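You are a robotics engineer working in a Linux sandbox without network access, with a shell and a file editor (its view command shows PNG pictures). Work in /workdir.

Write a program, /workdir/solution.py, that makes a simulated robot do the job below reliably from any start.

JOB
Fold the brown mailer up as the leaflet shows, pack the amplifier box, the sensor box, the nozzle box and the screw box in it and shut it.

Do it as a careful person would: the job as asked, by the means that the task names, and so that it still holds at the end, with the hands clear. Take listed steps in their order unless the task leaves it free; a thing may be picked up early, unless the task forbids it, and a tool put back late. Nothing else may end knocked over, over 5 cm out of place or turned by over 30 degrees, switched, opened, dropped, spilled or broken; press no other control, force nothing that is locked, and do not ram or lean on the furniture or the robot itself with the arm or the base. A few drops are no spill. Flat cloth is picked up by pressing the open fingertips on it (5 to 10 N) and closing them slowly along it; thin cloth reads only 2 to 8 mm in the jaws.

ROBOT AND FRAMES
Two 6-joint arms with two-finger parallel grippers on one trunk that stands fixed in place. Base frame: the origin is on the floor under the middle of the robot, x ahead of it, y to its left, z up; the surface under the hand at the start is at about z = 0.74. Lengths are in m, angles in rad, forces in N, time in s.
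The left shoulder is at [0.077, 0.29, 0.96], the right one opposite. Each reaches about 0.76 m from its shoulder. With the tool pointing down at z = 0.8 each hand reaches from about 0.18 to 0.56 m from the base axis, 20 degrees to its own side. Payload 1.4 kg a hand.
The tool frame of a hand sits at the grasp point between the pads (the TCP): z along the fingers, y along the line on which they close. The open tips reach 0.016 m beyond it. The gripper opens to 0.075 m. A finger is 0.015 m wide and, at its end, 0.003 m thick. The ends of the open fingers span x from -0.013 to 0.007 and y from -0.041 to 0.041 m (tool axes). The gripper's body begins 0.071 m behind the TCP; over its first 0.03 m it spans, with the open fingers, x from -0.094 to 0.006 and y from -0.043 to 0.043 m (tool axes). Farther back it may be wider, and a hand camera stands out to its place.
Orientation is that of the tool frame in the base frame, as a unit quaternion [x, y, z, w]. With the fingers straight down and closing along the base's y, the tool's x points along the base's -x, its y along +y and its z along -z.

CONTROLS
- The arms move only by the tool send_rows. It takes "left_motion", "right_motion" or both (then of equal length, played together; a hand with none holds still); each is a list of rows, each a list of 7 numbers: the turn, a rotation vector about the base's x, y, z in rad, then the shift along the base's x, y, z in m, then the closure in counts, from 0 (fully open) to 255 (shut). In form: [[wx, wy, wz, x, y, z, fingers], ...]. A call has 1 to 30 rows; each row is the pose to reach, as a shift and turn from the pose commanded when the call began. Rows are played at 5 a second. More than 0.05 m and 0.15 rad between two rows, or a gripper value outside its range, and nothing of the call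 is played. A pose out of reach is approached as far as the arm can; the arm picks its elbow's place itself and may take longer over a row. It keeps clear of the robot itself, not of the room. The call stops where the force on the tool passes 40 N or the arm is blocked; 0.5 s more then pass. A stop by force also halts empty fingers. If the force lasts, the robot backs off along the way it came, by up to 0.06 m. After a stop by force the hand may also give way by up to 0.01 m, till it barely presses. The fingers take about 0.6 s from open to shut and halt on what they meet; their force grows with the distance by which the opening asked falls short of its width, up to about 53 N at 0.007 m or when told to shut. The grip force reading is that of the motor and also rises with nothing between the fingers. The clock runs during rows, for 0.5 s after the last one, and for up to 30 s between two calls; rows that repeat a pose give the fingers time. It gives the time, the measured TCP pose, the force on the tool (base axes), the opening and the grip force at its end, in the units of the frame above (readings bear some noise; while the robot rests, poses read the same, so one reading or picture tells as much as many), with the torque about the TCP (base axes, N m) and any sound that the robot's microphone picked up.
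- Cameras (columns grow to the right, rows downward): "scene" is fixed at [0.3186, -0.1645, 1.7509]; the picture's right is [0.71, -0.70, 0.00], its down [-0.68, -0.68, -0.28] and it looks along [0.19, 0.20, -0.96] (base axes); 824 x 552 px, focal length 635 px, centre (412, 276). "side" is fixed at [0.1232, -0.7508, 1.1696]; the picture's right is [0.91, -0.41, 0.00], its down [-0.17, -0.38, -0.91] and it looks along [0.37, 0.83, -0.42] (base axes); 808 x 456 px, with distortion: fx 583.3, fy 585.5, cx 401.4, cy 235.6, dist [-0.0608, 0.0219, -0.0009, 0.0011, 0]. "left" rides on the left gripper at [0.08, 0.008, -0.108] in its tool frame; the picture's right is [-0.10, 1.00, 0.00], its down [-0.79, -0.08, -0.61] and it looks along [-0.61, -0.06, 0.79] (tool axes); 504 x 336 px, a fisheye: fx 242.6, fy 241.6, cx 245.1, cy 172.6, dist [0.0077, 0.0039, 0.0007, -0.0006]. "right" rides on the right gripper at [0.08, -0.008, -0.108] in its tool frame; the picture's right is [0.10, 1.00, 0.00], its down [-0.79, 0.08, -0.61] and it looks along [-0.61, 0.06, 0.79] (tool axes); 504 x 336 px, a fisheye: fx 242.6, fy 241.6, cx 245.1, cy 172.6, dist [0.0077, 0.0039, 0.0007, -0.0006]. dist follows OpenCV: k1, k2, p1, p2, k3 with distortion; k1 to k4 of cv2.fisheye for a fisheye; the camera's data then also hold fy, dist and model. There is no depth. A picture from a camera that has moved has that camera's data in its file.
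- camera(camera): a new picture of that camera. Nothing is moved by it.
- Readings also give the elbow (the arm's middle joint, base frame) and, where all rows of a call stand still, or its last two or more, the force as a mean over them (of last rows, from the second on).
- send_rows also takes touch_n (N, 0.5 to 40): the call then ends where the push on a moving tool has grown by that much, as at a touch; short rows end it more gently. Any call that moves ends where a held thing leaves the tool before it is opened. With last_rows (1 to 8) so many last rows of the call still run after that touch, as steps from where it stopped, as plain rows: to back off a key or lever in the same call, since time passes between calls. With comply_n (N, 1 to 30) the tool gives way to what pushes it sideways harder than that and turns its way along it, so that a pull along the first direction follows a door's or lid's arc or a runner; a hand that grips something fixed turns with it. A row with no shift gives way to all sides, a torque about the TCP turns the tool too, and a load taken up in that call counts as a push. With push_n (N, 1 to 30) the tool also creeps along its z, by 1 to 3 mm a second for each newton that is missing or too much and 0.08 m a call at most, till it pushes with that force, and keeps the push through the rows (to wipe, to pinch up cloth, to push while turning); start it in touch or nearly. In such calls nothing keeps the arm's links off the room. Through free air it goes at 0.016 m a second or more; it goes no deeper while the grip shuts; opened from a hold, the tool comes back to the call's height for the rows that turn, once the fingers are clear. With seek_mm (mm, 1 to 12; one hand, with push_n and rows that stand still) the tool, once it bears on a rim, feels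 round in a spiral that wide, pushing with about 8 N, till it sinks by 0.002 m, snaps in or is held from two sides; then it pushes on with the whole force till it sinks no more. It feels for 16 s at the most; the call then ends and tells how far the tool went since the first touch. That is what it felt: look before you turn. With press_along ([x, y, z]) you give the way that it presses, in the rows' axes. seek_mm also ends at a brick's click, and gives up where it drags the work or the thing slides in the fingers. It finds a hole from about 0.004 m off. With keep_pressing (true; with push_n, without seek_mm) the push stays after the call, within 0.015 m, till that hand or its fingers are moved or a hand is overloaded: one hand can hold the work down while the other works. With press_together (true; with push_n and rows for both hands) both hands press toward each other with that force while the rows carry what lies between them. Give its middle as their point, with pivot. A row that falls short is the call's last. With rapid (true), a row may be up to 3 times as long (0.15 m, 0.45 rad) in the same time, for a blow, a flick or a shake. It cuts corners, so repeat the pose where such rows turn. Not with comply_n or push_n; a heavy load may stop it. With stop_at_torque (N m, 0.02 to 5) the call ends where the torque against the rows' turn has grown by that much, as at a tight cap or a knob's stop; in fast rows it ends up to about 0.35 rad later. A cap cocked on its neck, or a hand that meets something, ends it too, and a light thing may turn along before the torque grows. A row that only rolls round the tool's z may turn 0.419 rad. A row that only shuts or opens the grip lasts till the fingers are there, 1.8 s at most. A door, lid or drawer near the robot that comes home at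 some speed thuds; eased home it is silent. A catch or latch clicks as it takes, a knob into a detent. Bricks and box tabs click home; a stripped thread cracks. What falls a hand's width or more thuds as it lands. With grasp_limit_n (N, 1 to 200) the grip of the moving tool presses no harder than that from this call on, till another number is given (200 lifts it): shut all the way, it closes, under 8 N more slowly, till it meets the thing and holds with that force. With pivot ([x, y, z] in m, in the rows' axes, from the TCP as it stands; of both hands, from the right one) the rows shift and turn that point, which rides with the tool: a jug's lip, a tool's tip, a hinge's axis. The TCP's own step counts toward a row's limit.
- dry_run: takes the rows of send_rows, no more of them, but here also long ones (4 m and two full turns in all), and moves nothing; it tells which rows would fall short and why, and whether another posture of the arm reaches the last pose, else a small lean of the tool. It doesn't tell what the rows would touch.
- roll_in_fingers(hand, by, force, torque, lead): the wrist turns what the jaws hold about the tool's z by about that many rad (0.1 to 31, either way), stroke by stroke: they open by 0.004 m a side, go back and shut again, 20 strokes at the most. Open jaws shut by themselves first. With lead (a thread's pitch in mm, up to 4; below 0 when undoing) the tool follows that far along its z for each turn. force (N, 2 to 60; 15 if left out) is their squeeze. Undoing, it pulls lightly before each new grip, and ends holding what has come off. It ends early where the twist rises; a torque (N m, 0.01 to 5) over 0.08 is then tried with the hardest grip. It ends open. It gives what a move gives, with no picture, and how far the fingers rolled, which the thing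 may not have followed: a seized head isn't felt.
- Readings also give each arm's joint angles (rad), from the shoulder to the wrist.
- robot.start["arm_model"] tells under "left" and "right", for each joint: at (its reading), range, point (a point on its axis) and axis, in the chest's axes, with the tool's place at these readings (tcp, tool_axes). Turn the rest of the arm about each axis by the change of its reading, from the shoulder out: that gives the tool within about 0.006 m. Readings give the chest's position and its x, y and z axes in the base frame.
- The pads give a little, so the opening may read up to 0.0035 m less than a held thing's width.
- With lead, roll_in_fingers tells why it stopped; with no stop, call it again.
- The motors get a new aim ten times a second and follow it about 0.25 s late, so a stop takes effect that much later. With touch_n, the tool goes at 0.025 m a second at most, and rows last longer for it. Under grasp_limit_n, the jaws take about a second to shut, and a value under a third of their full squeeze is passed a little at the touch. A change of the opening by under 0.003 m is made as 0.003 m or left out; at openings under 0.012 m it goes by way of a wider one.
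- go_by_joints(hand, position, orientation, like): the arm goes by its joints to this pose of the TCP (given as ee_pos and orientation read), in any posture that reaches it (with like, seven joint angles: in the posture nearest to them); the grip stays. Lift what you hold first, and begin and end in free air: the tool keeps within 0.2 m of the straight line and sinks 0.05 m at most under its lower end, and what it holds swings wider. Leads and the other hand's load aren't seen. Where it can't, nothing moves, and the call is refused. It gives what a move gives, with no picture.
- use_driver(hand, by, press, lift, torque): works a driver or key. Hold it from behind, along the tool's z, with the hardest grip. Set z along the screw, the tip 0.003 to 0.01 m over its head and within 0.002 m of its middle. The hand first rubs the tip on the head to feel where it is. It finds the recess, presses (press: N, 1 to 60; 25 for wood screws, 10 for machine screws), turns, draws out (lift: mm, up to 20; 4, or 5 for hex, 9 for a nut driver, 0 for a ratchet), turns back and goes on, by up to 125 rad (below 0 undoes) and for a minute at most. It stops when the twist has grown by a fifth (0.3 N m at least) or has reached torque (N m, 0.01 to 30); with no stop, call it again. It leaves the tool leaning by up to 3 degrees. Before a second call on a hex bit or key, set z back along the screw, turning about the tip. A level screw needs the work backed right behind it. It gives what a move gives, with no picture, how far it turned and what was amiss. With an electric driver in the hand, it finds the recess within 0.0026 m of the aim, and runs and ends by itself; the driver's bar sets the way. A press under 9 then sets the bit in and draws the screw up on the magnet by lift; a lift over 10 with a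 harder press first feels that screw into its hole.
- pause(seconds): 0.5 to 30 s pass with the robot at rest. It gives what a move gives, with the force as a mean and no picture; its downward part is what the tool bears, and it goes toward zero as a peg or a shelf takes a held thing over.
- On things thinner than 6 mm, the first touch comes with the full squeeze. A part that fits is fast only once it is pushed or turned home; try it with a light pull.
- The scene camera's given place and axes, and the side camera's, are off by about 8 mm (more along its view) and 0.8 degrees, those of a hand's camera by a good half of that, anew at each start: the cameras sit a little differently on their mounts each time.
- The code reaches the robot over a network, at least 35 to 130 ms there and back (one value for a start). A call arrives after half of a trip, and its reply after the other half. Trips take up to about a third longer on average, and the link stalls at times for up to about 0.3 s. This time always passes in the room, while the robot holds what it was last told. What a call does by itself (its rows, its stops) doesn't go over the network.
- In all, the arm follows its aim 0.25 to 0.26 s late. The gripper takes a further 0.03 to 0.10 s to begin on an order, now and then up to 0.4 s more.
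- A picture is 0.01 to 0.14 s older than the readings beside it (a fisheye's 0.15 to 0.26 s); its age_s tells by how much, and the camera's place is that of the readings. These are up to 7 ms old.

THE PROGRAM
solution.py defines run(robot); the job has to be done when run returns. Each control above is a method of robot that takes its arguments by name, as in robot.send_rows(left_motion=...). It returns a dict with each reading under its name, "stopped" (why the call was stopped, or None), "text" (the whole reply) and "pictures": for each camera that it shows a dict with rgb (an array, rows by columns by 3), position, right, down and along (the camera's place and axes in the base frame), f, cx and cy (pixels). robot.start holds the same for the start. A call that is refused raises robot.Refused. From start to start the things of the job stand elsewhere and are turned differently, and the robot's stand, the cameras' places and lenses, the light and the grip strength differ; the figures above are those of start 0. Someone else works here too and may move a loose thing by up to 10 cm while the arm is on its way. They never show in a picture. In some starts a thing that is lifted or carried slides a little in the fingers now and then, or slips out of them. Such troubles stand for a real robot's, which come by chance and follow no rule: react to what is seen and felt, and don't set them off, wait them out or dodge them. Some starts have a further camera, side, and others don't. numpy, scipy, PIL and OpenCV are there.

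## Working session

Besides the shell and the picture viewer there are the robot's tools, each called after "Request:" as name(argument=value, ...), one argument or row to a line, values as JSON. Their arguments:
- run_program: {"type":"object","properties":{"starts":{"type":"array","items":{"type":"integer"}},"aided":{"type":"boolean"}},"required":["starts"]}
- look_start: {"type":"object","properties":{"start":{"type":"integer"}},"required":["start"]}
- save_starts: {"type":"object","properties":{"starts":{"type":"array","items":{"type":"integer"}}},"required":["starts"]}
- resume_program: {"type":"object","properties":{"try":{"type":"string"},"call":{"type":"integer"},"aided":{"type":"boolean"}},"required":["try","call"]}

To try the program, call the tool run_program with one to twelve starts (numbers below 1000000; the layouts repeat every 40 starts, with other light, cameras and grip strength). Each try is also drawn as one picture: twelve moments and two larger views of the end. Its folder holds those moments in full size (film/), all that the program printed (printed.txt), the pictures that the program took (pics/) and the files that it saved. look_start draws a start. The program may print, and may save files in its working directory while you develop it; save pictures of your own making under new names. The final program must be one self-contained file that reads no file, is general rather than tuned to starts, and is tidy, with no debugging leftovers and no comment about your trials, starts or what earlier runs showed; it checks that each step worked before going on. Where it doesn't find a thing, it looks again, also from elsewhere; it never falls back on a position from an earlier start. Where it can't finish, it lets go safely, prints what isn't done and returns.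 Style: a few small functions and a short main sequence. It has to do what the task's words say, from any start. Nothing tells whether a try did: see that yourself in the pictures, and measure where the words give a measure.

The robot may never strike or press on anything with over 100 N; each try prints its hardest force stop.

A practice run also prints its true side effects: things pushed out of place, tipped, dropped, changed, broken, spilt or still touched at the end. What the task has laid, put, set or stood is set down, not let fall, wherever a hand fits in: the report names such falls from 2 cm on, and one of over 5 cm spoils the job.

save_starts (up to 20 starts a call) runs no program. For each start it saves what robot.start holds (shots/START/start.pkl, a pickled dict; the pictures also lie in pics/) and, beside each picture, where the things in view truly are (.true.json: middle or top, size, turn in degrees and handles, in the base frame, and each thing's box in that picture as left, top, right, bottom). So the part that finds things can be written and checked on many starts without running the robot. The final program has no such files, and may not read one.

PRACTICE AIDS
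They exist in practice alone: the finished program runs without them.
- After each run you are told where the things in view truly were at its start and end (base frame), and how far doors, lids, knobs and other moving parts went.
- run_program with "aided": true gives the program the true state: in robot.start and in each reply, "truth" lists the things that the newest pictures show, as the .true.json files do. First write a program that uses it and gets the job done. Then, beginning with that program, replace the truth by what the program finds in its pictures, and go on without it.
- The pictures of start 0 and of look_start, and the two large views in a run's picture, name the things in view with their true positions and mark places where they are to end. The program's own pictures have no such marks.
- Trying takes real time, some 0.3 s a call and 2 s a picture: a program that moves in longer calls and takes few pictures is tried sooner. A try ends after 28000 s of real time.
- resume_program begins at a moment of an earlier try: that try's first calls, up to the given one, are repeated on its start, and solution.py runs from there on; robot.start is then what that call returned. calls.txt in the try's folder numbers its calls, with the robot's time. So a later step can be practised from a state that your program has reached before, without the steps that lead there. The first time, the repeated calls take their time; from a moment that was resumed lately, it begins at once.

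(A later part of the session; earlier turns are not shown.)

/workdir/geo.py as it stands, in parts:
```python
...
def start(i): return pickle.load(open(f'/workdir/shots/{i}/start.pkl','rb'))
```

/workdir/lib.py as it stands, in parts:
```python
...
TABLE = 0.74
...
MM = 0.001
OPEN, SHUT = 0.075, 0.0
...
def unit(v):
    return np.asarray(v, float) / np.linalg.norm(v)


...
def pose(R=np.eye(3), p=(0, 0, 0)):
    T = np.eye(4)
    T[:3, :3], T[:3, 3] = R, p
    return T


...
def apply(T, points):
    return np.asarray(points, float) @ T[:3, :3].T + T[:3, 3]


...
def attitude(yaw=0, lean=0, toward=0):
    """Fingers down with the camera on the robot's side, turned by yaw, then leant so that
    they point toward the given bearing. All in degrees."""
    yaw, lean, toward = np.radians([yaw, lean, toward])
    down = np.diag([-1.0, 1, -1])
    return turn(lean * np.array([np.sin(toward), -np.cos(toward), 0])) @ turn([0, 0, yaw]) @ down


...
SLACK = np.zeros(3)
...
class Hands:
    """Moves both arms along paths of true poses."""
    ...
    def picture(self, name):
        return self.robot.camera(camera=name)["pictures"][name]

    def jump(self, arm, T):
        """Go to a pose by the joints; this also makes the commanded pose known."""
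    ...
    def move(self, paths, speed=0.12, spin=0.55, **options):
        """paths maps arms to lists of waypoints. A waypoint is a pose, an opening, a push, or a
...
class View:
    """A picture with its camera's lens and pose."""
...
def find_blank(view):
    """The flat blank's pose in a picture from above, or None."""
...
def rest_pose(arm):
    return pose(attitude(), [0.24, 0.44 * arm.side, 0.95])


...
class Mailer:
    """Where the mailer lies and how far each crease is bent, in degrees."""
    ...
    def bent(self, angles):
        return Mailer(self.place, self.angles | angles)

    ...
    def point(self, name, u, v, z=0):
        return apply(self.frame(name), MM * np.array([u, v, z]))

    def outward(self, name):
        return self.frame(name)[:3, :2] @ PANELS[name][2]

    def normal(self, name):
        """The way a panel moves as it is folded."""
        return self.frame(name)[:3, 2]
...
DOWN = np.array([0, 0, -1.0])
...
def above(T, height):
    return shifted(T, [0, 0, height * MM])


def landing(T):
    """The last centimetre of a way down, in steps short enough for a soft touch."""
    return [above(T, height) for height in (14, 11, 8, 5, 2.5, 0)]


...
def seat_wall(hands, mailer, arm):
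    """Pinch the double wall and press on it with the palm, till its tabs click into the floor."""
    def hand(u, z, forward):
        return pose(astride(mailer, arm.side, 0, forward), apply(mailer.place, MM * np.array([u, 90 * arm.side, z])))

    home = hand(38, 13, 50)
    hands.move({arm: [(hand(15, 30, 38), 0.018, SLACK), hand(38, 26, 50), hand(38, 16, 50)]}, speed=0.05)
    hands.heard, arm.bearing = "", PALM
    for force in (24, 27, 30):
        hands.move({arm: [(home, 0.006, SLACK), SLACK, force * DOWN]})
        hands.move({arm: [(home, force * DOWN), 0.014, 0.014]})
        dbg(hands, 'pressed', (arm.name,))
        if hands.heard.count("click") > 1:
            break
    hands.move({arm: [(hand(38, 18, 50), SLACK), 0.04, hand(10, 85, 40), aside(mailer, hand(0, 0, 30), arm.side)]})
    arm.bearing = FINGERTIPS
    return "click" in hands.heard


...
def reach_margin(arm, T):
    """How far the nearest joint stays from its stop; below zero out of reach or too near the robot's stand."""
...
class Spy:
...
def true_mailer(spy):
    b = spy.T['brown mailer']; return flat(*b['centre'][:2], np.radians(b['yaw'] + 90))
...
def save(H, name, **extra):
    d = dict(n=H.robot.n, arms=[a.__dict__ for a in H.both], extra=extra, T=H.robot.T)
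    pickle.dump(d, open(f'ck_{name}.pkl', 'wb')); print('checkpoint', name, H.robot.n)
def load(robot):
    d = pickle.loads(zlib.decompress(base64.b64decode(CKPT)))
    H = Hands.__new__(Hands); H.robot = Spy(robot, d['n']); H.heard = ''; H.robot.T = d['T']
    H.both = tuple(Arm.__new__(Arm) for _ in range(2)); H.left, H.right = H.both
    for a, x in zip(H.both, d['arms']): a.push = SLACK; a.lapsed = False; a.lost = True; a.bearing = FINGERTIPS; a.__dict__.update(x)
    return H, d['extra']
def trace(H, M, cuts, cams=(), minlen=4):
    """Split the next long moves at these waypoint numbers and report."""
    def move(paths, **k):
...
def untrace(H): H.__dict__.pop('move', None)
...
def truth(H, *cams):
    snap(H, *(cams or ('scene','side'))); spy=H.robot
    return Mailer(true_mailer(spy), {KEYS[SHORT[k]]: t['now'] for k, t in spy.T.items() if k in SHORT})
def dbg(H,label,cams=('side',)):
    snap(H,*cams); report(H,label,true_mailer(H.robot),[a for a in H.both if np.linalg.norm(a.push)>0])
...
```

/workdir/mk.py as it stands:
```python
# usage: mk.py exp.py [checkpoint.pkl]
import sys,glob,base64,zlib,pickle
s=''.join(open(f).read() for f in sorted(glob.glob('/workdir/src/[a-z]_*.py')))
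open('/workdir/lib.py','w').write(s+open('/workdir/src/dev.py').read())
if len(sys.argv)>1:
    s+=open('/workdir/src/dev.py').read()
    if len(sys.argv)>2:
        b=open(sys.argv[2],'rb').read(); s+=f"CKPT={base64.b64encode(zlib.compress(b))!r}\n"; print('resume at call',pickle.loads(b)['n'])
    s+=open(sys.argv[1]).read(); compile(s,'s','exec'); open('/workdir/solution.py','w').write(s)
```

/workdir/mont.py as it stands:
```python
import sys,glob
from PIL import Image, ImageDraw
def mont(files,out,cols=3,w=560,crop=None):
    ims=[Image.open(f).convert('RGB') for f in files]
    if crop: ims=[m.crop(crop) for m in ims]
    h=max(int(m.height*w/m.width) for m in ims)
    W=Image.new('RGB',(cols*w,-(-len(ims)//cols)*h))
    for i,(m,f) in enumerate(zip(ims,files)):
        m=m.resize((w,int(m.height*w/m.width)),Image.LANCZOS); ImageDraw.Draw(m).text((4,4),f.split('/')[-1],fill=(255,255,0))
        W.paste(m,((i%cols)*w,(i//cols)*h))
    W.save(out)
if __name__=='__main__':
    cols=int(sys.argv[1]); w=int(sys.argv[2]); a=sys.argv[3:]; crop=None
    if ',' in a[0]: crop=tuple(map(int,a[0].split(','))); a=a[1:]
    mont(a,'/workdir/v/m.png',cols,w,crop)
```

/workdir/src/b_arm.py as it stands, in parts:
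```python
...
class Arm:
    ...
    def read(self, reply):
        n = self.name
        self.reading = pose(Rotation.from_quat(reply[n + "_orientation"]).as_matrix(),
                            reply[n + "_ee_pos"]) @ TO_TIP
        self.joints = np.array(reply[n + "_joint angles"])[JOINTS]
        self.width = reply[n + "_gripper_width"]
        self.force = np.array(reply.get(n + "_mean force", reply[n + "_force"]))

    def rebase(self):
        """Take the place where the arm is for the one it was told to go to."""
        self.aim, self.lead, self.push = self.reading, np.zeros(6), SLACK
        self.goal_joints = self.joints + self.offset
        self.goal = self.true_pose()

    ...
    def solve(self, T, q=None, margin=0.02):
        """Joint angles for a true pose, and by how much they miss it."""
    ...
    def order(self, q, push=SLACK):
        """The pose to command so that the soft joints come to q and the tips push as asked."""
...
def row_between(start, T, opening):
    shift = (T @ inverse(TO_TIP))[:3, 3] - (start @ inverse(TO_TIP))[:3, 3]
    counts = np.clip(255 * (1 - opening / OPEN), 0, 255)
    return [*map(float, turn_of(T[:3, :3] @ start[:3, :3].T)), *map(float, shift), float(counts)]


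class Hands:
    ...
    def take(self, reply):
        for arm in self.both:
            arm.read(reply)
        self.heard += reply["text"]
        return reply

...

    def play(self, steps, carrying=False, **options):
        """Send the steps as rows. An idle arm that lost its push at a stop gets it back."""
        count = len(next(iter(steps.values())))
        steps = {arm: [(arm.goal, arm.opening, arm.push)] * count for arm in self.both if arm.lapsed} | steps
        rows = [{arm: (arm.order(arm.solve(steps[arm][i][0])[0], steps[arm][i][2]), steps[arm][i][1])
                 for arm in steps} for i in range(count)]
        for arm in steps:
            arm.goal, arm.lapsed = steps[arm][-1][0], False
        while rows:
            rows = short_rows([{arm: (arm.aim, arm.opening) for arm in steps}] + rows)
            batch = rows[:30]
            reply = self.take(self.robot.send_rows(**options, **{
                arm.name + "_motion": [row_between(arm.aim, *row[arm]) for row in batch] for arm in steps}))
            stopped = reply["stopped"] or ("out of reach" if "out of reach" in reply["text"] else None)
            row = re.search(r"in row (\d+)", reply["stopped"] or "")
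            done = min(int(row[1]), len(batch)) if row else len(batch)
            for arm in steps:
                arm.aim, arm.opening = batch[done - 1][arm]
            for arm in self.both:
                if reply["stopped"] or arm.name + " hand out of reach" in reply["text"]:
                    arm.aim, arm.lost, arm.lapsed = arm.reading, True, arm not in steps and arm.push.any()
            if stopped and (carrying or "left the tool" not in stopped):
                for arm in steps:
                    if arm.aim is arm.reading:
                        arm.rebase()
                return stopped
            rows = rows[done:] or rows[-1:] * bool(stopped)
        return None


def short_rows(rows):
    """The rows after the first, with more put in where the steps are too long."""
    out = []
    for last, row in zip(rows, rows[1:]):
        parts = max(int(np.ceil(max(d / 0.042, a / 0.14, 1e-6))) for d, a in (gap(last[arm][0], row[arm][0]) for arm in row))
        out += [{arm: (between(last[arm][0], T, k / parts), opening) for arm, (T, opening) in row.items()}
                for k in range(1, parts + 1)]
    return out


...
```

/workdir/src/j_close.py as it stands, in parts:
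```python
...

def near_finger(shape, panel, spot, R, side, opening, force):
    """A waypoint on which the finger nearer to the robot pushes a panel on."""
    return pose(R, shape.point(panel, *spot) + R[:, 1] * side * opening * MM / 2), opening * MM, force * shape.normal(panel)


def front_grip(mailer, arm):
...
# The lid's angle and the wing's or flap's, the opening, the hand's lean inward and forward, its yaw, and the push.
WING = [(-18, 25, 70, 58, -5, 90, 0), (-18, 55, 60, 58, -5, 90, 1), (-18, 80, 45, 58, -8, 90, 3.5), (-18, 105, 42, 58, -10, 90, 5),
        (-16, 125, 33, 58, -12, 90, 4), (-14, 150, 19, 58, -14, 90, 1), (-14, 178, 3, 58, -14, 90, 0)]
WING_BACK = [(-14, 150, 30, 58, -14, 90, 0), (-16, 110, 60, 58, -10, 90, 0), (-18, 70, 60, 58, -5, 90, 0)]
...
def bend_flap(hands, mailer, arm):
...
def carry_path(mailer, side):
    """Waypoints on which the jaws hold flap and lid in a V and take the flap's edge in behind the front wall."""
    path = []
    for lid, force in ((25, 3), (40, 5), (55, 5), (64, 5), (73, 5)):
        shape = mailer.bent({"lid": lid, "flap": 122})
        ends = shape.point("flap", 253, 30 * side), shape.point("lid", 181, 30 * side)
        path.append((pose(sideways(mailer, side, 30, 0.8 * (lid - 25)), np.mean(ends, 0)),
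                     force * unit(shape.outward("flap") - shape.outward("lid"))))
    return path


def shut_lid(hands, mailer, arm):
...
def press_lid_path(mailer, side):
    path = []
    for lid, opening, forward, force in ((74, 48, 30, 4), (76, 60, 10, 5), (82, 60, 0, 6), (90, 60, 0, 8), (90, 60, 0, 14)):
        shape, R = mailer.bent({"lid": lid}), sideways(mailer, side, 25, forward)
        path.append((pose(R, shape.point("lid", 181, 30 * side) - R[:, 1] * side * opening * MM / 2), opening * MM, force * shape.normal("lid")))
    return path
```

```bash
cd /workdir; python3 - <<'E'
s=open('src/b_arm.py').read()
a=s.index("    def play("); b=s.index("def short_rows")
s=s[:a]+'''    def play(self, steps, carrying=False, **options):
        """Send the steps as rows. An idle arm that lost its push at a stop gets it back."""
        rows = [{arm: (arm.order(arm.solve(T)[0], push), opening) for arm, (T, opening, push) in zip(steps, step)}
                for step in zip(*steps.values())]
        for arm in steps:
            arm.goal, arm.lapsed = steps[arm][-1][0], False
        while rows:
            held = {arm: (arm.order(arm.goal_joints, arm.push), arm.opening) for arm in self.both if arm.lapsed}
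            rows = [held | row for row in rows]
            rows = short_rows([{arm: (arm.aim, arm.opening) for arm in rows[0]}] + rows)
            batch = rows[:30]
            reply = self.take(self.robot.send_rows(**options, **{
                arm.name + "_motion": [row_between(arm.aim, *row[arm]) for row in batch] for arm in batch[0]}))
            stopped = reply["stopped"] or ("out of reach" if "out of reach" in reply["text"] else None)
            row = re.search(r"in row (\\d+)", reply["stopped"] or "")
            done = min(int(row[1]), len(batch)) if row else len(batch)
            for arm, (aim, opening) in batch[done - 1].items():
                arm.aim, arm.opening, arm.lapsed = aim, opening, False
            for arm in self.both:
                if reply["stopped"] or arm.name + " hand out of reach" in reply["text"]:
                    arm.aim, arm.lost, arm.lapsed = arm.reading, True, arm not in steps and arm.push.any()
            if stopped and (carrying or "left the tool" not in stopped):
                for arm in steps:
                    if arm.aim is arm.reading:
                        arm.rebase()
                return stopped
            rows = rows[done:] or rows[-1:] * bool(stopped)
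        return None


'''+s[b:]
open('src/b_arm.py','w').write(s)
s=open('src/j_close.py').read()
s=s.replace("""def near_finger(shape, panel, spot, R, side, opening, force):
    \"\"\"A waypoint on which the finger nearer to the robot pushes a panel on.\"\"\"
    return pose(R, shape.point(panel, *spot) + R[:, 1] * side * opening * MM / 2), opening * MM, force * shape.normal(panel)
""","""def near_finger(shape, panel, spot, R, side, opening, force):
    \"\"\"A waypoint on which the finger nearer to the robot pushes a panel on, and into the jaws once it is past upright.\"\"\"
    push = force * shape.bent({panel: min(shape.angles[panel], 95)}).normal(panel)
    return pose(R, shape.point(panel, *spot) + R[:, 1] * side * opening * MM / 2), opening * MM, push
""")
s=s.replace("(-18, 105, 42, 58, -10, 90, 5),\n        (-16, 125, 33, 58, -12, 90, 4), (-14, 150, 19, 58, -14, 90, 1), (-14, 178, 3, 58, -14, 90, 0)]",
 "(-20, 105, 47, 58, -10, 90, 5),\n        (-20, 125, 39, 58, -12, 90, 6), (-18, 150, 24, 58, -14, 90, 5), (-16, 178, 3, 58, -14, 90, 2)]")
open('src/j_close.py','w').write(s)
E
cat > exp.py <<'E'
def run(robot):
    H,X=load(robot); L,R=H.both; cam=X['cam']
    m=Mailer(truth(H,'side').place,{'front':90,'back':90,'lid':-22})
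    bend_flap(H,m,L); dbg(H,'bent',('scene','side')); save(H,'flap',M=m.place,cam=cam)
    m=Mailer(true_mailer(H.robot),m.angles)
    trace(H,m.place,[2,3,4,5,6],('side',),minlen=5)
    shut_lid(H,m,L); untrace(H); dbg(H,'end',('scene','side'))
E
python3 mk.py exp.py runs/081_start8/ck_wings.pkl
```

```text
resume at call 303
```

Request:
resume_program(
  try="081_start8",
  call=303,
  aided=true,
)

```text
start 8: the program ran to its end; ended at 776 s after 47 calls; force stops 0; side effects: none; picture: runs/082_start8/film.png
truly, at the start (base frame, m): brown mailer middle [0.401, 0.007, 0.741], turned -88.0 degrees; amplifier box middle [0.462, 0.265, 0.749], turned 133.0 degrees; brown mailer inside top [0.405, 0.007, 0.743], turned -88.0 degrees; sensor box middle [0.324, 0.325, 0.749], turned 123.0 degrees; nozzle box middle [0.532, -0.334, 0.749], turned -128.0 degrees; screw box middle [0.513, -0.239, 0.749], turned -66.0 degrees; brown mailer left front ear middle [0.315, 0.118, 0.741], turned to -0.0 degrees (shut 90.0, open 0.0); brown mailer left wall top middle [0.396, 0.162, 0.741], turned to 0.0 degrees (shut 90.0, open 0.0); brown mailer left inner wall middle [0.395, 0.194, 0.741], turned to 0.0 degrees (shut 90.0, open 0.0); brown mailer left outer wall middle [0.397, 0.13, 0.741], turned to -0.0 degrees (shut 90.0, open 0.0); brown mailer front wall middle [0.318, 0.005, 0.741], turned to 0.0 degrees (shut 90.0, open 0.0); brown mailer left back ear middle [0.479, 0.123, 0.741], turned to 0.0 degrees (shut 90.0, open 0.0); brown mailer back wall middle [0.484, 0.01, 0.741], turned to -0.0 degrees (shut 90.0, open 0.0); blue t-shirt middle [0.478, -0.602, 0.73], its own corners (two of the hem, then the upper outer ends) [[0.555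, -0.418, 0.722], [0.627, -0.493, 0.722], [0.454, -0.602, 0.733], [0.508, -0.618, 0.729]], the middle of its top edge [0.684, -0.715, 0.732], 29% lying open; brown mailer right front ear middle [0.322, -0.109, 0.741], turned to -0.0 degrees (shut 90.0, open 0.0); brown mailer left lid wing middle [0.562, 0.115, 0.741], turned to 0.0 degrees (shut 90.0, open 0.0)
truly, at the end (base frame, m): brown mailer middle [0.426, -0.007, 0.741], turned -99.0 degrees; brown mailer inside top [0.43, -0.007, 0.743], turned -99.0 degrees; sensor box middle [0.324, 0.325, 0.749], turned 123.0 degrees; nozzle box middle [0.419, -0.063, 0.752], turned 172.0 degrees; screw box middle [0.406, -0.006, 0.752], turned 82.0 degrees; blue t-shirt middle [0.478, -0.602, 0.73], its own corners (two of the hem, then the upper outer ends) [[0.555, -0.418, 0.722], [0.627, -0.493, 0.722], [0.454, -0.602, 0.733], [0.508, -0.618, 0.729]], the middle of its top edge [0.684, -0.715, 0.732], 29% lying open; brown mailer right wall top middle [0.413, -0.096, 0.799], turned to 91.5 degrees (shut 90.0, open 0.0); brown mailer right outer wall middle [0.412, -0.099, 0.771], turned to 89.5 degrees (shut 90.0, open 0.0); brown mailer left wall top middle [0.44, 0.083, 0.8], turned to 80.5 degrees (shut 90.0, open 0.0); brown mailer right inner wall middle [0.413, -0.092, 0.771], turned to 87.7 degrees (shut 90.0, open 0.0); brown mailer right lid wing middle [0.415, -0.088, 0.776], turned to 90.6 degrees (shut 90.0, open 0.0); spare lead coupler middle [0.238, 0.848, 0.807], turned 0.0 degrees; brown mailer left outer wall middle [0.44, 0.086, 0.771], turned to 89.6 degrees (shut 90.0, open 0.0); brown mailer left inner wall middle [0.439, 0.079, 0.772], turned to 98.7 degrees (shut 90.0, open 0.0); brown mailer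 left lid wing middle [0.439, 0.075, 0.776], turned to 89.2 degrees (shut 90.0, open 0.0)
truly, parts that move: brown mailer left front ear turns from 90 (shut) to 0 (open) degrees: -0 at the start, -0 to -0 on the way, -0 at the end; brown mailer left wall top turns from 90 (shut) to 0 (open) degrees: 0 at the start, 0 to 80.5 on the way, 80.5 at the end; brown mailer left inner wall turns from 90 (shut) to 0 (open) degrees: 0 at the start, 0 to 99.3 on the way, 98.7 at the end; brown mailer left outer wall turns from 90 (shut) to 0 (open) degrees: -0 at the start, -0 to 89.6 on the way, 89.6 at the end; brown mailer front wall turns from 90 (shut) to 0 (open) degrees: 0 at the start, 0 to 90.6 on the way, 89.4 at the end; brown mailer left back ear turns from 90 (shut) to 0 (open) degrees: 0 at the start, 0 to 0 on the way, 0 at the end; brown mailer back wall turns from 90 (shut) to 0 (open) degrees: -0 at the start, -0 to 91.3 on the way, 91 at the end; brown mailer right front ear turns from 90 (shut) to 0 (open) degrees: -0 at the start, -0 to -0 on the way, -0 at the end
.6  30.  109.7] F [ 7.2 -1.6  4.6] w 39.1 g 3.4 rot 0.7
[330] wp3: Lfe=90? Lt=80 Li=99 Lo=90 F=89 Lbe=90? B=91 Rfe=90? Lw=89 Ri=88? Rt=92 Ro=90? lid=54 Rbe=90? Rw=91 flap=126 | ([0.434, -0.013, 0.741], -13.0, 0)
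      left tip [-18.7  32.4  89.8] goal [-18.5  30.   92.1] F [ 5.5 -1.7  1.8] w 39.1 g 2.5 rot 0.6
[332] wp4: Lfe=90? Lt=80 Li=99 Lo=90 F=89 Lbe=90? B=91 Rfe=90? Lw=89 Ri=88? Rt=92 Ro=90? lid=62 Rbe=90? Rw=91 flap=126 | ([0.439, -0.013, 0.741], -13.0, 0)
      left tip [-18.7  31.8  80.2] goal [-22.7  30.   80.3] F [ 3.7 -2.   1.1] w 39.1 g 2.3 rot 0.8
[334] wp5: Lfe=90? Lt=80 Li=99 Lo=90 F=89 Lbe=90? B=91 Rfe=90? Lw=89 Ri=88? Rt=92 Ro=90? lid=69 Rbe=90? Rw=91 flap=125 | ([0.443, -0.014, 0.741], -13.0, 0)
      left tip [-17.6  33.4  70.6] goal [-25.   30.   68.1] F [-0.4  0.1  6.9] w 39.1 g 1.7 rot 1.3
[335] in: Lfe=90? Lt=80 Li=99 Lo=90 F=89 Lbe=90? B=91 Rfe=90? Lw=89 Ri=88? Rt=92 Ro=90? lid=69 Rbe=90? Rw=91 flap=125 | ([0.443, -0.014, 0.741], -13.0, 0)
      left tip [-26.6  32.3  70.6] goal [-34.   28.9  68.1] F [-0.4  0.1  6.9] w 39.1 g 1.7 rot 1.3
[337] wp2: Lfe=90? Lt=80 Li=99 Lo=90 F=89 Lbe=90? B=91 Rfe=90? Lw=89 Ri=88? Rt=92 Ro=90? lid=82 Rbe=90? Rw=91 flap=97 | ([0.426, -0.007, 0.741], -9.0, 0)
      left tip [-49.9  33.4  62.7] goal [-42.1  30.   72.4] F [-5.1  1.7  2.2] w 60.5 g 1.1 rot 1.9
[339] wp3: Lfe=90? Lt=80 Li=99 Lo=90 F=89 Lbe=90? B=91 Rfe=90? Lw=89 Ri=88? Rt=92 Ro=90? lid=88 Rbe=90? Rw=91 flap=91 | ([0.426, -0.007, 0.741], -9.0, 0)
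      left tip [-51.5  33.7  60. ] goal [-44.1  30.   70.6] F [-6.   1.5  4.2] w 60.5 g 0.3 rot 1.5
[341] wp4: Lfe=90? Lt=80 Li=99 Lo=90 F=89 Lbe=90? B=91 Rfe=90? Lw=89 Ri=88? Rt=92 Ro=90? lid=91 Rbe=90? Rw=91 flap=88 | ([0.426, -0.007, 0.741], -9.0, 0)
      left tip [-50.   32.6  56.7] goal [-45.  30.  61.] F [ 4.3 -1.5 10.9] w 60.3 g 0.1 rot 1.2
[343] wp5: Lfe=90? Lt=80 Li=99 Lo=90 F=89 Lbe=90? B=91 Rfe=90? Lw=89 Ri=88? Rt=92 Ro=90? lid=91 Rbe=90? Rw=91 flap=88 | ([0.426, -0.007, 0.741], -9.0, 0)
      left tip [-50.7  33.5  55.3] goal [-45.  30.  61.] F [-2.5  0.6 16.4] w 60.3 g 0.0 rot 1.5
[344] shut: Lfe=90? Lt=80 Li=99 Lo=90 F=89 Lbe=90? B=91 Rfe=90? Lw=89 Ri=88? Rt=92 Ro=90? lid=91 Rbe=90? Rw=91 flap=88 | ([0.426, -0.007, 0.741], -9.0, 0)
      left tip [-39.4  32.3  55.3] goal [-34.   28.4  61. ] F [-2.4  0.7 16.4] w 60.3 g 0.0 rot 1.5
[350] end: Lfe=90? Lt=80 Li=99 Lo=90 F=89? Lbe=90? B=91? Rfe=90? Lw=89 Ri=88 Rt=92 Ro=90 lid=92? Rbe=90? Rw=91 flap=88? | ([0.426, -0.007, 0.741], -9.0, 0)
```

```bash
cd /workdir; cut -c1-230 runs/082_start8/printed.txt | sed 's/Lfe.*B=9[01]?* Rfe=90?*//; s/Ri=.*Ro=90?*//' | head -32; ls runs/082_start8/*.jpg | tr '\n' ' '; python3 mont.py 3 540 runs/082_start8/s348_scene.jpg runs/082_start8/s348_side.jpg runs/082_start8/s334_side.jpg
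```

```text
[308] wrenched: Lfe=90? Lt=80 Li=99? Lo=90? F=89 Lbe=90? B=86 Rfe=90? Lw=89  lid=-32 Rbe=90? Rw=91 flap=96 | ([0.434, -0.014, 0.741], -14.0, 0)
      left tip [109.9  41.5 144.3] goal [108.2  35.4 144.6] F [-1.2  1.4  6. ] w 2.1 g 51.0 rot 0.9
      right tip [-60.  -54.4  41.1] goal [-65.3 -50.2  47. ] F [-0.8 -2.6 13.3] w 2.5 g 50.8 rot 2.5
[311] bent: Lfe=90? Lt=80? Li=99 Lo=90? F=89 Lbe=90? B=89 Rfe=90? Lw=89  lid=-16 Rbe=90? Rw=91 flap=49 | ([0.434, -0.013, 0.742], -13.0, 0)
      right tip [-60.7 -54.3  41.1] goal [-66. -50.  47.] F [-0.4 -2.6 14.5] w 2.3 g 50.8 rot 2.5
checkpoint flap 311
[314] wp2:  Lw=89  lid=-5 Rbe=90? Rw=91 flap=52 | ([0.434, -0.013, 0.742], -13.0, 0)
      left tip [ 57.4  32.3 177.2] goal [ 68.8  30.  193.3] F [14.  -2.6  4.8] w 69.9 g 0.1 rot 3.9
[316] wp3:  Lw=89  lid=18 Rbe=90? Rw=91 flap=72 | ([0.434, -0.013, 0.741], -13.0, 0)
      left tip [ 26.8  32.4 162.2] goal [ 41.3  30.  176.4] F [-2.3 -0.1  1. ] w 72.9 g 0.1 rot 4.1
[318] wp4:  Lw=89  lid=22 Rbe=90? Rw=91 flap=90 | ([0.434, -0.013, 0.741], -13.0, 0)
      left tip [ 22.3  32.5 147. ] goal [ 30.3  30.  159.2] F [-3.5  0.4  4.7] w 73.1 g 0.6 rot 2.6
[320] wp5:  Lw=89  lid=25 Rbe=90? Rw=91 flap=104 | ([0.434, -0.013, 0.741], -13.0, 0)
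      left tip [ 15.   33.6 134.6] goal [ 22.  30. 146.] F [-10.3   0.6   3. ] w 60.3 g 1.3 rot 2.5
[322] wp6:  Lw=89  lid=26 Rbe=90? Rw=91 flap=116 | ([0.434, -0.013, 0.741], -13.0, 0)
      left tip [  7.2  33.1 125.3] goal [ 13.8  30.  135.2] F [5.5 0.  3.9] w 47.5 g 0.1 rot 2.5
[324] wp7:  Lw=89  lid=23 Rbe=90? Rw=91 flap=120 | ([0.434, -0.013, 0.741], -13.0, 0)
      left tip [  5.3  31.2 125.4] goal [  8.3  30.  125.3] F [11.3 -2.9  4.2] w 38.6 g 0.6 rot 1.0
[325] V:  Lw=89  lid=23 Rbe=90? Rw=91 flap=120 | ([0.434, -0.013, 0.741], -13.0, 0)
      left tip [  5.3  31.2 125.4] goal [  8.3  30.  125.3] F [11.3 -2.9  4.2] w 38.6 g 0.6 rot 1.0
      right tip [-60.3 -53.6  41.7] goal [-66. -50.  47.] F [-0.3 -1.7 13.9] w 2.3 g 51.0 rot 2.3
[328] wp2:  Lw=89  lid=39 Rbe=90? Rw=91 flap=124 | ([0.434, -0.013, 0.741], -13.0, 0)
      left tip [-11.1  30.2 107.1] goal [ -7.6  30.  109.7] F [ 7.2 -1.6  4.6] w 39.1 g 3.4 rot 0.7
[330] wp3:  Lw=89  lid=54 Rbe=90? Rw=91 flap=126 | ([0.434, -0.013, 0.741], -13.0, 0)
      left tip [-18.7  32.4  89.8] goal [-18.5  30.   92.1] F [ 5.5 -1.7  1.8] w 39.1 g 2.5 rot 0.6
[332] wp4:  Lw=89  lid=62 Rbe=90? Rw=91 flap=126 | ([0.439, -0.013, 0.741], -13.0, 0)
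      left tip [-18.7  31.8  80.2] goal [-22.7  30.   80.3] F [ 3.7 -2.   1.1] w 39.1 g 2.3 rot 0.8
[334] wp5:  Lw=89  lid=69 Rbe=90? Rw=91 flap=125 | ([0.443, -0.014, 0.741], -13.0, 0)
      left tip [-17.6  33.4  70.6] goal [-25.   30.   68.1] F [-0.4  0.1  6.9] w 39.1 g 1.7 rot 1.3
[335] in:  Lw=89  lid=69 Rbe=90? Rw=91 flap=125 | ([0.443, -0.014, 0.741], -13.0, 0)
      left tip [-26.6  32.3  70.6] goal [-34.   28.9  68.1] F [-0.4  0.1  6.9] w 39.1 g 1.7 rot 1.3
[337] wp2:  Lw=89  lid=82 Rbe=90? Rw=91 flap=97 | ([0.426, -0.007, 0.741], -9.0, 0)
runs/082_start8/s303_side.jpg runs/082_start8/s307_side.jpg runs/082_start8/s309_scene.jpg runs/082_start8/s309_side.jpg runs/082_start8/s313_side.jpg runs/082_start8/s315_side.jpg runs/082_start8/s317_side.jpg runs/082_start8/s319_side.jpg runs/082_start8/s321_side.jpg runs/082_start8/s323_side.jpg runs/082_start8/s324_side.jpg runs/082_start8/s327_side.jpg runs/082_start8/s329_side.jpg runs/082_start8/s331_side.jpg runs/082_start8/s333_side.jpg runs/082_start8/s334_side.jpg runs/082_start8/s336_side.jpg runs/082_start8/s338_side.jpg runs/082_start8/s340_side.jpg runs/082_start8/s342_side.jpg runs/082_start8/s343_side.jpg runs/082_start8/s348_scene.jpg runs/082_start8/s348_side.jpg 
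```

View /workdir/v/m.png

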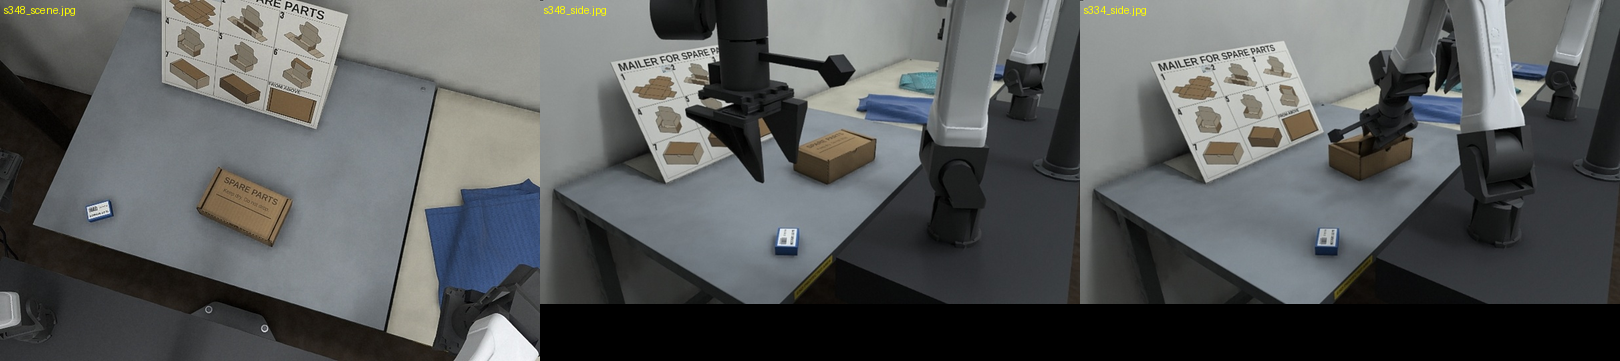

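```bash
cd /workdir; sed -n '250,272p' runs/077_start8/calls.txt | tr '\n' ';'; echo; sed -n '250,272p' runs/078_start8/calls.txt| tr '\n' ';'; ls runs/078_start8/film runs/077_start8/film runs/078_start8/*.jpg | tr '\n' ' '; python3 mont.py 2 600 runs/077_start8/s261_scene.jpg runs/078_start8/s26*_scene.jpg
```

```text
250 612.7 s send_rows;251 614.7 s send_rows;252 614.7 s camera;253 618.5 s send_rows;254 621.9 s send_rows;255 623.2 s send_rows;256 626.0 s send_rows;257 627.4 s send_rows;258 630.8 s send_rows;259 632.1 s send_rows;260 634.5 s send_rows;261 638.5 s send_rows;262 638.6 s camera;
250 611.6 s send_rows;251 613.6 s send_rows;252 613.6 s camera;253 617.4 s send_rows;254 620.0 s send_rows;255 620.7 s send_rows;256 625.5 s send_rows;257 626.9 s send_rows;258 630.3 s send_rows;259 631.6 s send_rows;260 633.8 s send_rows;261 637.9 s send_rows;262 638.0 s camera;263 638.9 s send_rows;264 639.8 s go_by_joints;265 640.6 s go_by_joints;266 640.7 s camera;267 645.9 s send_rows;268 649.2 s send_rows;269 649.2 s camera;runs/078_start8/s265_scene.jpg runs/078_start8/s268_side.jpg  runs/077_start8/film: 00_549s.png 01_549s.png 02_549s.png 03_566s.png 04_595s.png 05_595s.png 06_595s.png 07_595s.png 08_615s.png 09_639s.png 10_639s.png 11_639s.png  runs/078_start8/film: 00_549s.png 01_549s.png 02_579s.png 03_579s.png 04_610s.png 05_610s.png 06_638s.png 07_638s.png 08_641s.png 09_641s.png 10_649s.png 11_649s.png 
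```

```bash
cd /workdir
python3 - <<'E'
s=open('src/j_close.py').read()
s=s.replace("((25, 3), (40, 5), (55, 5), (64, 5), (73, 5))","((25, 3), (40, 5), (55, 5), (63, 5), (70, 5))")
s=s.replace("force * unit(shape.outward(\"flap\") - shape.outward(\"lid\"))","force * DOWN")
s=s.replace("((74, 48, 30, 4), (76, 60, 10, 5), (82, 60, 0, 6), (90, 60, 0, 8), (90, 60, 0, 14))","((71, 43, 22, 4), (73, 56, 4, 5), (82, 58, -3, 6), (90, 58, 0, 8), (90, 58, 0, 14))")
open('src/j_close.py','w').write(s)
E
cat > exp.py <<'E'
def run(robot):
    H=Hands(Spy(robot)); L,R=H.both
    for a in H.both: H.jump(a,rest_pose(a))
    sc=H.picture('scene'); blank=find_blank(View(sc)); rng=np.random.default_rng(1); out=[]
    def shot(a,kind,push=0):
        p=H.picture(a.name); r=H.robot.last
        out.append(dict(arm=a.name,kind=kind,push=push,joints=a.joints,goal=a.goal_joints,reading=a.reading,force=a.force,
                        pic={k:v for k,v in p.items() if k!='rgb'},jpg=cv2.imencode('.jpg',p['rgb'],[cv2.IMWRITE_JPEG_QUALITY,97])[1]))
    for a in H.both:
        s=a.side; n=0; a.friction=np.zeros(6)
        while n<30:
            yaw,lean,toward=rng.uniform(-110,60),rng.uniform(0,62),rng.uniform(-120,40)
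            T=pose(attitude(yaw*s,lean,toward*s),[min(blank[0,3],.44)+rng.uniform(-.07,.07),blank[1,3]+s*rng.uniform(-.06,.2),TABLE+rng.uniform(.07,.14)])
            if reach_margin(a,T)<.12 or apply(T,[.1,0,-.15])[2]<TABLE+.09: continue
            q=a.goal_joints
            try: H.jump(a,T)
            except robot.Refused: a.goal_joints=q; continue
            shot(a,'free'); n+=1
        for yaw,lean,toward in ((0,55,-90),(-90,35,-90),(0,20,0)):
            T=pose(attitude(yaw*s,lean,toward*s),blank[:3,3]+[0,0,.004])
            if reach_margin(a,T)<.05: continue
            H.jump(a,above(T,80)); H.move({a:[SHUT,above(T,20)]}); shot(a,'near')
            H.move({a:landing(T)},speed=.05)
            for f in (6,14,22):
                H.move({a:[f*DOWN,T,T]}); shot(a,'press',f)
            H.move({a:[SLACK,above(T,80),OPEN]})
        H.jump(a,rest_pose(a))
    st={k:v for k,v in robot.start.items() if k not in('pictures','text','truth')}
    pickle.dump(dict(shots=out,blank=blank,start=st,scene=sc,truth=H.robot.T),open('study.pkl','wb'))
E
python3 mk.py exp.py
```

```text
(no output)
```

Request:
run_program(
  starts=[8,1,2],
  aided=true,
)

```text
start 8: the program ran to its end; ended at 172 s after 191 calls; force stops 0; side effects: none; picture: runs/083_start8/film.png
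truly, at the start (base frame, m): brown mailer middle [0.401, 0.007, 0.741], turned -88.0 degrees; amplifier box middle [0.462, 0.265, 0.749], turned 133.0 degrees; brown mailer inside top [0.405, 0.007, 0.743], turned -88.0 degrees; sensor box middle [0.324, 0.325, 0.749], turned 123.0 degrees; nozzle box middle [0.532, -0.334, 0.749], turned -128.0 degrees; screw box middle [0.513, -0.239, 0.749], turned -66.0 degrees; brown mailer left front ear middle [0.315, 0.118, 0.741], turned to -0.0 degrees (shut 90.0, open 0.0); brown mailer left wall top middle [0.396, 0.162, 0.741], turned to 0.0 degrees (shut 90.0, open 0.0); brown mailer left inner wall middle [0.395, 0.194, 0.741], turned to 0.0 degrees (shut 90.0, open 0.0); brown mailer left outer wall middle [0.397, 0.13, 0.741], turned to -0.0 degrees (shut 90.0, open 0.0); brown mailer front wall middle [0.318, 0.005, 0.741], turned to 0.0 degrees (shut 90.0, open 0.0); brown mailer left back ear middle [0.479, 0.123, 0.741], turned to 0.0 degrees (shut 90.0, open 0.0); brown mailer back wall middle [0.484, 0.01, 0.741], turned to -0.0 degrees (shut 90.0, open 0.0); blue t-shirt middle [0.478, -0.602, 0.73], its own corners (two of the hem, then the upper outer ends) [[0.555, -0.418, 0.722], [0.627, -0.493, 0.722], [0.454, -0.602, 0.733], [0.508, -0.618, 0.729]], the middle of its top edge [0.684, -0.715, 0.732], 29% lying open; brown mailer right front ear middle [0.322, -0.109, 0.741], turned to -0.0 degrees (shut 90.0, open 0.0); brown mailer left lid wing middle [0.562, 0.115, 0.741], turned to 0.0 degrees (shut 90.0, open 0.0)
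truly, at the end (base frame, m): brown mailer middle [0.4, 0.007, 0.741], turned -88.0 degrees; amplifier box middle [0.462, 0.265, 0.749], turned 133.0 degrees; brown mailer inside top [0.404, 0.008, 0.743], turned -88.0 degrees; sensor box middle [0.324, 0.325, 0.749], turned 123.0 degrees; nozzle box middle [0.532, -0.334, 0.749], turned -128.0 degrees; screw box middle [0.513, -0.239, 0.749], turned -66.0 degrees; brown mailer left inner wall middle [0.395, 0.194, 0.742], turned to -0.0 degrees (shut 90.0, open 0.0); blue t-shirt middle [0.478, -0.602, 0.73], its own corners (two of the hem, then the upper outer ends) [[0.555, -0.418, 0.722], [0.627, -0.493, 0.722], [0.454, -0.602, 0.733], [0.508, -0.618, 0.729]], the middle of its top edge [0.684, -0.715, 0.732], 29% lying open; brown mailer right inner wall middle [0.406, -0.179, 0.742], turned to -0.0 degrees (shut 90.0, open 0.0); brown mailer left wall top middle [0.396, 0.162, 0.742], turned to -0.0 degrees (shut 90.0, open 0.0); brown mailer left front ear middle [0.315, 0.119, 0.742], turned to 0.0 degrees (shut 90.0, open 0.0); brown mailer right wall top middle [0.405, -0.147, 0.742], turned to -0.0 degrees (shut 90.0, open 0.0); brown mailer left outer wall middle [0.397, 0.13, 0.742], turned to 0.0 degrees (shut 90.0, open 0.0); brown mailer right front ear middle [0.322, -0.109, 0.742], turned to 0.0 degrees (shut 90.0, open 0.0); brown mailer right outer wall middle [0.404, -0.115, 0.742], turned to 0.0 degrees (shut 90.0, open 0.0); brown mailer left back ear middle [0.478, 0.123, 0.742], turned to 0.0 degrees (shut 90.0, open 0.0)
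truly, parts that move: brown mailer left front ear turns from 90 (shut) to 0 (open) degrees: -0 at the start, -0 to -0 on the way, 0 at the end; brown mailer left wall top turns from 90 (shut) to 0 (open) degrees: 0 at the start, 0 to 0 on the way, -0 at the end; brown mailer left inner wall turns from 90 (shut) to 0 (open) degrees: 0 at the start, 0 to 0 on the way, -0 at the end; brown mailer left outer wall turns from 90 (shut) to 0 (open) degrees: -0 at the start, -0 to -0 on the way, 0 at the end; brown mailer front wall turns from 90 (shut) to 0 (open) degrees: 0 at the start, 0 to 0 on the way, 0 at the end; brown mailer left back ear turns from 90 (shut) to 0 (open) degrees: 0 at the start, 0 to 0 on the way, 0 at the end; brown mailer back wall turns from 90 (shut) to 0 (open) degrees: -0 at the start, -0 to -0 on the way, 0 at the end; brown mailer right front ear turns from 90 (shut) to 0 (open) degrees: -0 at the start, -0 to -0 on the way, 0 at the end

start 1: the program ran to its end; ended at 155 s after 169 calls; force stops 0; side effects: none; picture: runs/083_start1/film.png
truly, at the start (base frame, m): brown mailer middle [0.314, -0.049, 0.741], turned -89.0 degrees; amplifier box middle [0.558, 0.206, 0.749], turned -94.0 degrees; brown mailer inside top [0.318, -0.048, 0.743], turned -89.0 degrees; sensor box middle [0.303, 0.308, 0.749], turned 148.0 degrees; nozzle box middle [0.477, -0.258, 0.749], turned 46.0 degrees; screw box middle [0.574, -0.268, 0.749], turned 103.0 degrees; brown mailer left wall top middle [0.311, 0.106, 0.741], turned to 0.0 degrees (shut 90.0, open 0.0); brown mailer left outer wall middle [0.311, 0.074, 0.741], turned to -0.0 degrees (shut 90.0, open 0.0); brown mailer right back ear middle [0.398, -0.16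, 0.741], turned to 0.0 degrees (shut 90.0, open 0.0); brown mailer left inner wall middle [0.31, 0.138, 0.741], turned to 0.0 degrees (shut 90.0, open 0.0); brown mailer right outer wall middle [0.317, -0.171, 0.741], turned to -0.0 degrees (shut 90.0, open 0.0); brown mailer right wall top middle [0.318, -0.203, 0.741], turned to 0.0 degrees (shut 90.0, open 0.0); brown mailer left back ear middle [0.393, 0.067, 0.741], turned to 0.0 degrees (shut 90.0, open 0.0); brown mailer right inner wall middle [0.318, -0.235, 0.741], turned to 0.0 degrees (shut 90.0, open 0.0); brown mailer left front ear middle [0.23, 0.063, 0.741], turned to -0.0 degrees (shut 90.0, open 0.0); brown mailer right lid wing middle [0.481, -0.148, 0.741], turned to 0.0 degrees (shut 90.0, open 0.0)
truly, at the end (base frame, m): brown mailer middle [0.314, -0.049, 0.742], turned -89.0 degrees; amplifier box middle [0.558, 0.206, 0.749], turned -94.0 degrees; brown mailer inside top [0.318, -0.049, 0.743], turned -89.0 degrees; sensor box middle [0.303, 0.308, 0.749], turned 148.0 degrees; nozzle box middle [0.477, -0.258, 0.749], turned 46.0 degrees; screw box middle [0.574, -0.268, 0.749], turned 103.0 degrees; brown mailer right inner wall middle [0.318, -0.235, 0.742], turned to -0.0 degrees (shut 90.0, open 0.0); brown mailer right wall top middle [0.317, -0.204, 0.742], turned to -0.0 degrees (shut 90.0, open 0.0); spare lead coupler middle [0.188, 0.748, 0.807], turned 0.0 degrees; brown mailer right front ear middle [0.235, -0.164, 0.742], turned to 0.0 degrees (shut 90.0, open 0.0); brown mailer right outer wall middle [0.317, -0.171, 0.742], turned to 0.0 degrees (shut 90.0, open 0.0); spare lead coupler middle [0.128, 0.766, 0.807], turned 0.0 degrees; brown mailer left inner wall middle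 [0.31, 0.138, 0.742], turned to -0.0 degrees (shut 90.0, open 0.0); brown mailer right back ear middle [0.398, -0.161, 0.742], turned to 0.0 degrees (shut 90.0, open 0.0); brown mailer left wall top middle [0.31, 0.106, 0.742], turned to -0.0 degrees (shut 90.0, open 0.0); blue t-shirt middle [0.428, -0.702, 0.73], its own corners (two of the hem, then the upper outer ends) [[0.505, -0.518, 0.722], [0.577, -0.593, 0.722], [0.404, -0.702, 0.733], [0.458, -0.718, 0.729]], the middle of its top edge [0.634, -0.815, 0.732], 29% lying open
truly, parts that move: brown mailer left wall top turns from 90 (shut) to 0 (open) degrees: 0 at the start, 0 to 0 on the way, -0 at the end; brown mailer left outer wall turns from 90 (shut) to 0 (open) degrees: -0 at the start, -0 to -0 on the way, 0 at the end; brown mailer right back ear turns from 90 (shut) to 0 (open) degrees: 0 at the start, 0 to 0 on the way, 0 at the end; brown mailer left inner wall turns from 90 (shut) to 0 (open) degrees: 0 at the start, 0 to 0 on the way, -0 at the end; brown mailer right outer wall turns from 90 (shut) to 0 (open) degrees: -0 at the start, -0 to -0 on the way, 0 at the end; brown mailer right wall top turns from 90 (shut) to 0 (open) degrees: 0 at the start, 0 to 0 on the way, -0 at the end; brown mailer left back ear turns from 90 (shut) to 0 (open) degrees: 0 at the start, 0 to 0 on the way, 0 at the end; brown mailer right inner wall turns from 90 (shut) to 0 (open) degrees: 0 at the start, 0 to 0 on the way, -0 at the end

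start 2: the program ran to its end; ended at 165 s after 180 calls; force stops 0; side effects: none; picture: runs/083_start2/film.png
truly, at the start (base frame, m): brown mailer middle [0.478, -0.105, 0.741], turned -112.0 degrees; amplifier box middle [0.376, 0.179, 0.749], turned -30.0 degrees; brown mailer inside top [0.482, -0.106, 0.743], turned -112.0 degrees; sensor box middle [0.502, 0.184, 0.749], turned -179.0 degrees; nozzle box middle [0.515, -0.444, 0.749], turned 46.0 degrees; screw box middle [0.642, -0.398, 0.749], turned -166.0 degrees; brown mailer right inner wall middle [0.407, -0.277, 0.741], turned to 0.0 degrees (shut 90.0, open 0.0); brown mailer right front ear middle [0.36, -0.179, 0.741], turned to -0.0 degrees (shut 90.0, open 0.0); brown mailer right wall top middle [0.419, -0.248, 0.741], turned to 0.0 degrees (shut 90.0, open 0.0); brown mailer left front ear middle [0.446, 0.031, 0.741], turned to -0.0 degrees (shut 90.0, open 0.0); brown mailer right outer wall middle [0.432, -0.218, 0.741], turned to -0.0 degrees (shut 90.0, open 0.0); brown mailer front wall middle [0.402, -0.073, 0.741], turned to 0.0 degrees (shut 90.0, open 0.0); brown mailer right back ear middle [0.51, -0.241, 0.741], turned to 0.0 degrees (shut 90.0, open 0.0); brown mailer left outer wall middle [0.525, 0.008, 0.741], turned to -0.0 degrees (shut 90.0, open 0.0); brown mailer left wall top middle [0.538, 0.038, 0.741], turned to 0.0 degrees (shut 90.0, open 0.0); brown mailer left inner wall middle [0.55, 0.068, 0.741], turned to 0.0 degrees (shut 90.0, open 0.0)
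truly, at the end (base frame, m): brown mailer middle [0.478, -0.106, 0.741], turned -112.0 degrees; amplifier box middle [0.376, 0.179, 0.749], turned -30.0 degrees; brown mailer inside top [0.481, -0.107, 0.743], turned -112.0 degrees; sensor box middle [0.502, 0.184, 0.749], turned -179.0 degrees; nozzle box middle [0.515, -0.444, 0.749], turned 46.0 degrees; screw box middle [0.642, -0.398, 0.749], turned -166.0 degrees; brown mailer right inner wall middle [0.407, -0.278, 0.742], turned to -0.0 degrees (shut 90.0, open 0.0); brown mailer right wall top middle [0.419, -0.249, 0.742], turned to -0.0 degrees (shut 90.0, open 0.0); brown mailer right front ear middle [0.359, -0.179, 0.742], turned to 0.0 degrees (shut 90.0, open 0.0); brown mailer right outer wall middle [0.431, -0.219, 0.742], turned to 0.0 degrees (shut 90.0, open 0.0); brown mailer right back ear middle [0.51, -0.242, 0.742], turned to 0.0 degrees (shut 90.0, open 0.0)
truly, parts that move: brown mailer right inner wall turns from 90 (shut) to 0 (open) degrees: 0 at the start, 0 to 0 on the way, -0 at the end; brown mailer right front ear turns from 90 (shut) to 0 (open) degrees: -0 at the start, -0 to -0 on the way, 0 at the end; brown mailer right wall top turns from 90 (shut) to 0 (open) degrees: 0 at the start, 0 to 0 on the way, -0 at the end; brown mailer left front ear turns from 90 (shut) to 0 (open) degrees: -0 at the start, -0 to -0 on the way, 0 at the end; brown mailer right outer wall turns from 90 (shut) to 0 (open) degrees: -0 at the start, -0 to -0 on the way, 0 at the end; brown mailer front wall turns from 90 (shut) to 0 (open) degrees: 0 at the start, 0 to 0.1 on the way, 0.1 at the end; brown mailer right back ear turns from 90 (shut) to 0 (open) degrees: 0 at the start, 0 to 0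 on the way, 0 at the end; brown mailer left outer wall turns from 90 (shut) to 0 (open) degrees: -0 at the start, -0 to -0 on the way, 0 at the end
  STOP 72 send_rows stopped in row 4 (left hand): the arm was blocked; the commanded pose is no
  STOP 83 send_rows stopped in row 4 (left hand): the arm was blocked (hand on something outsid
```

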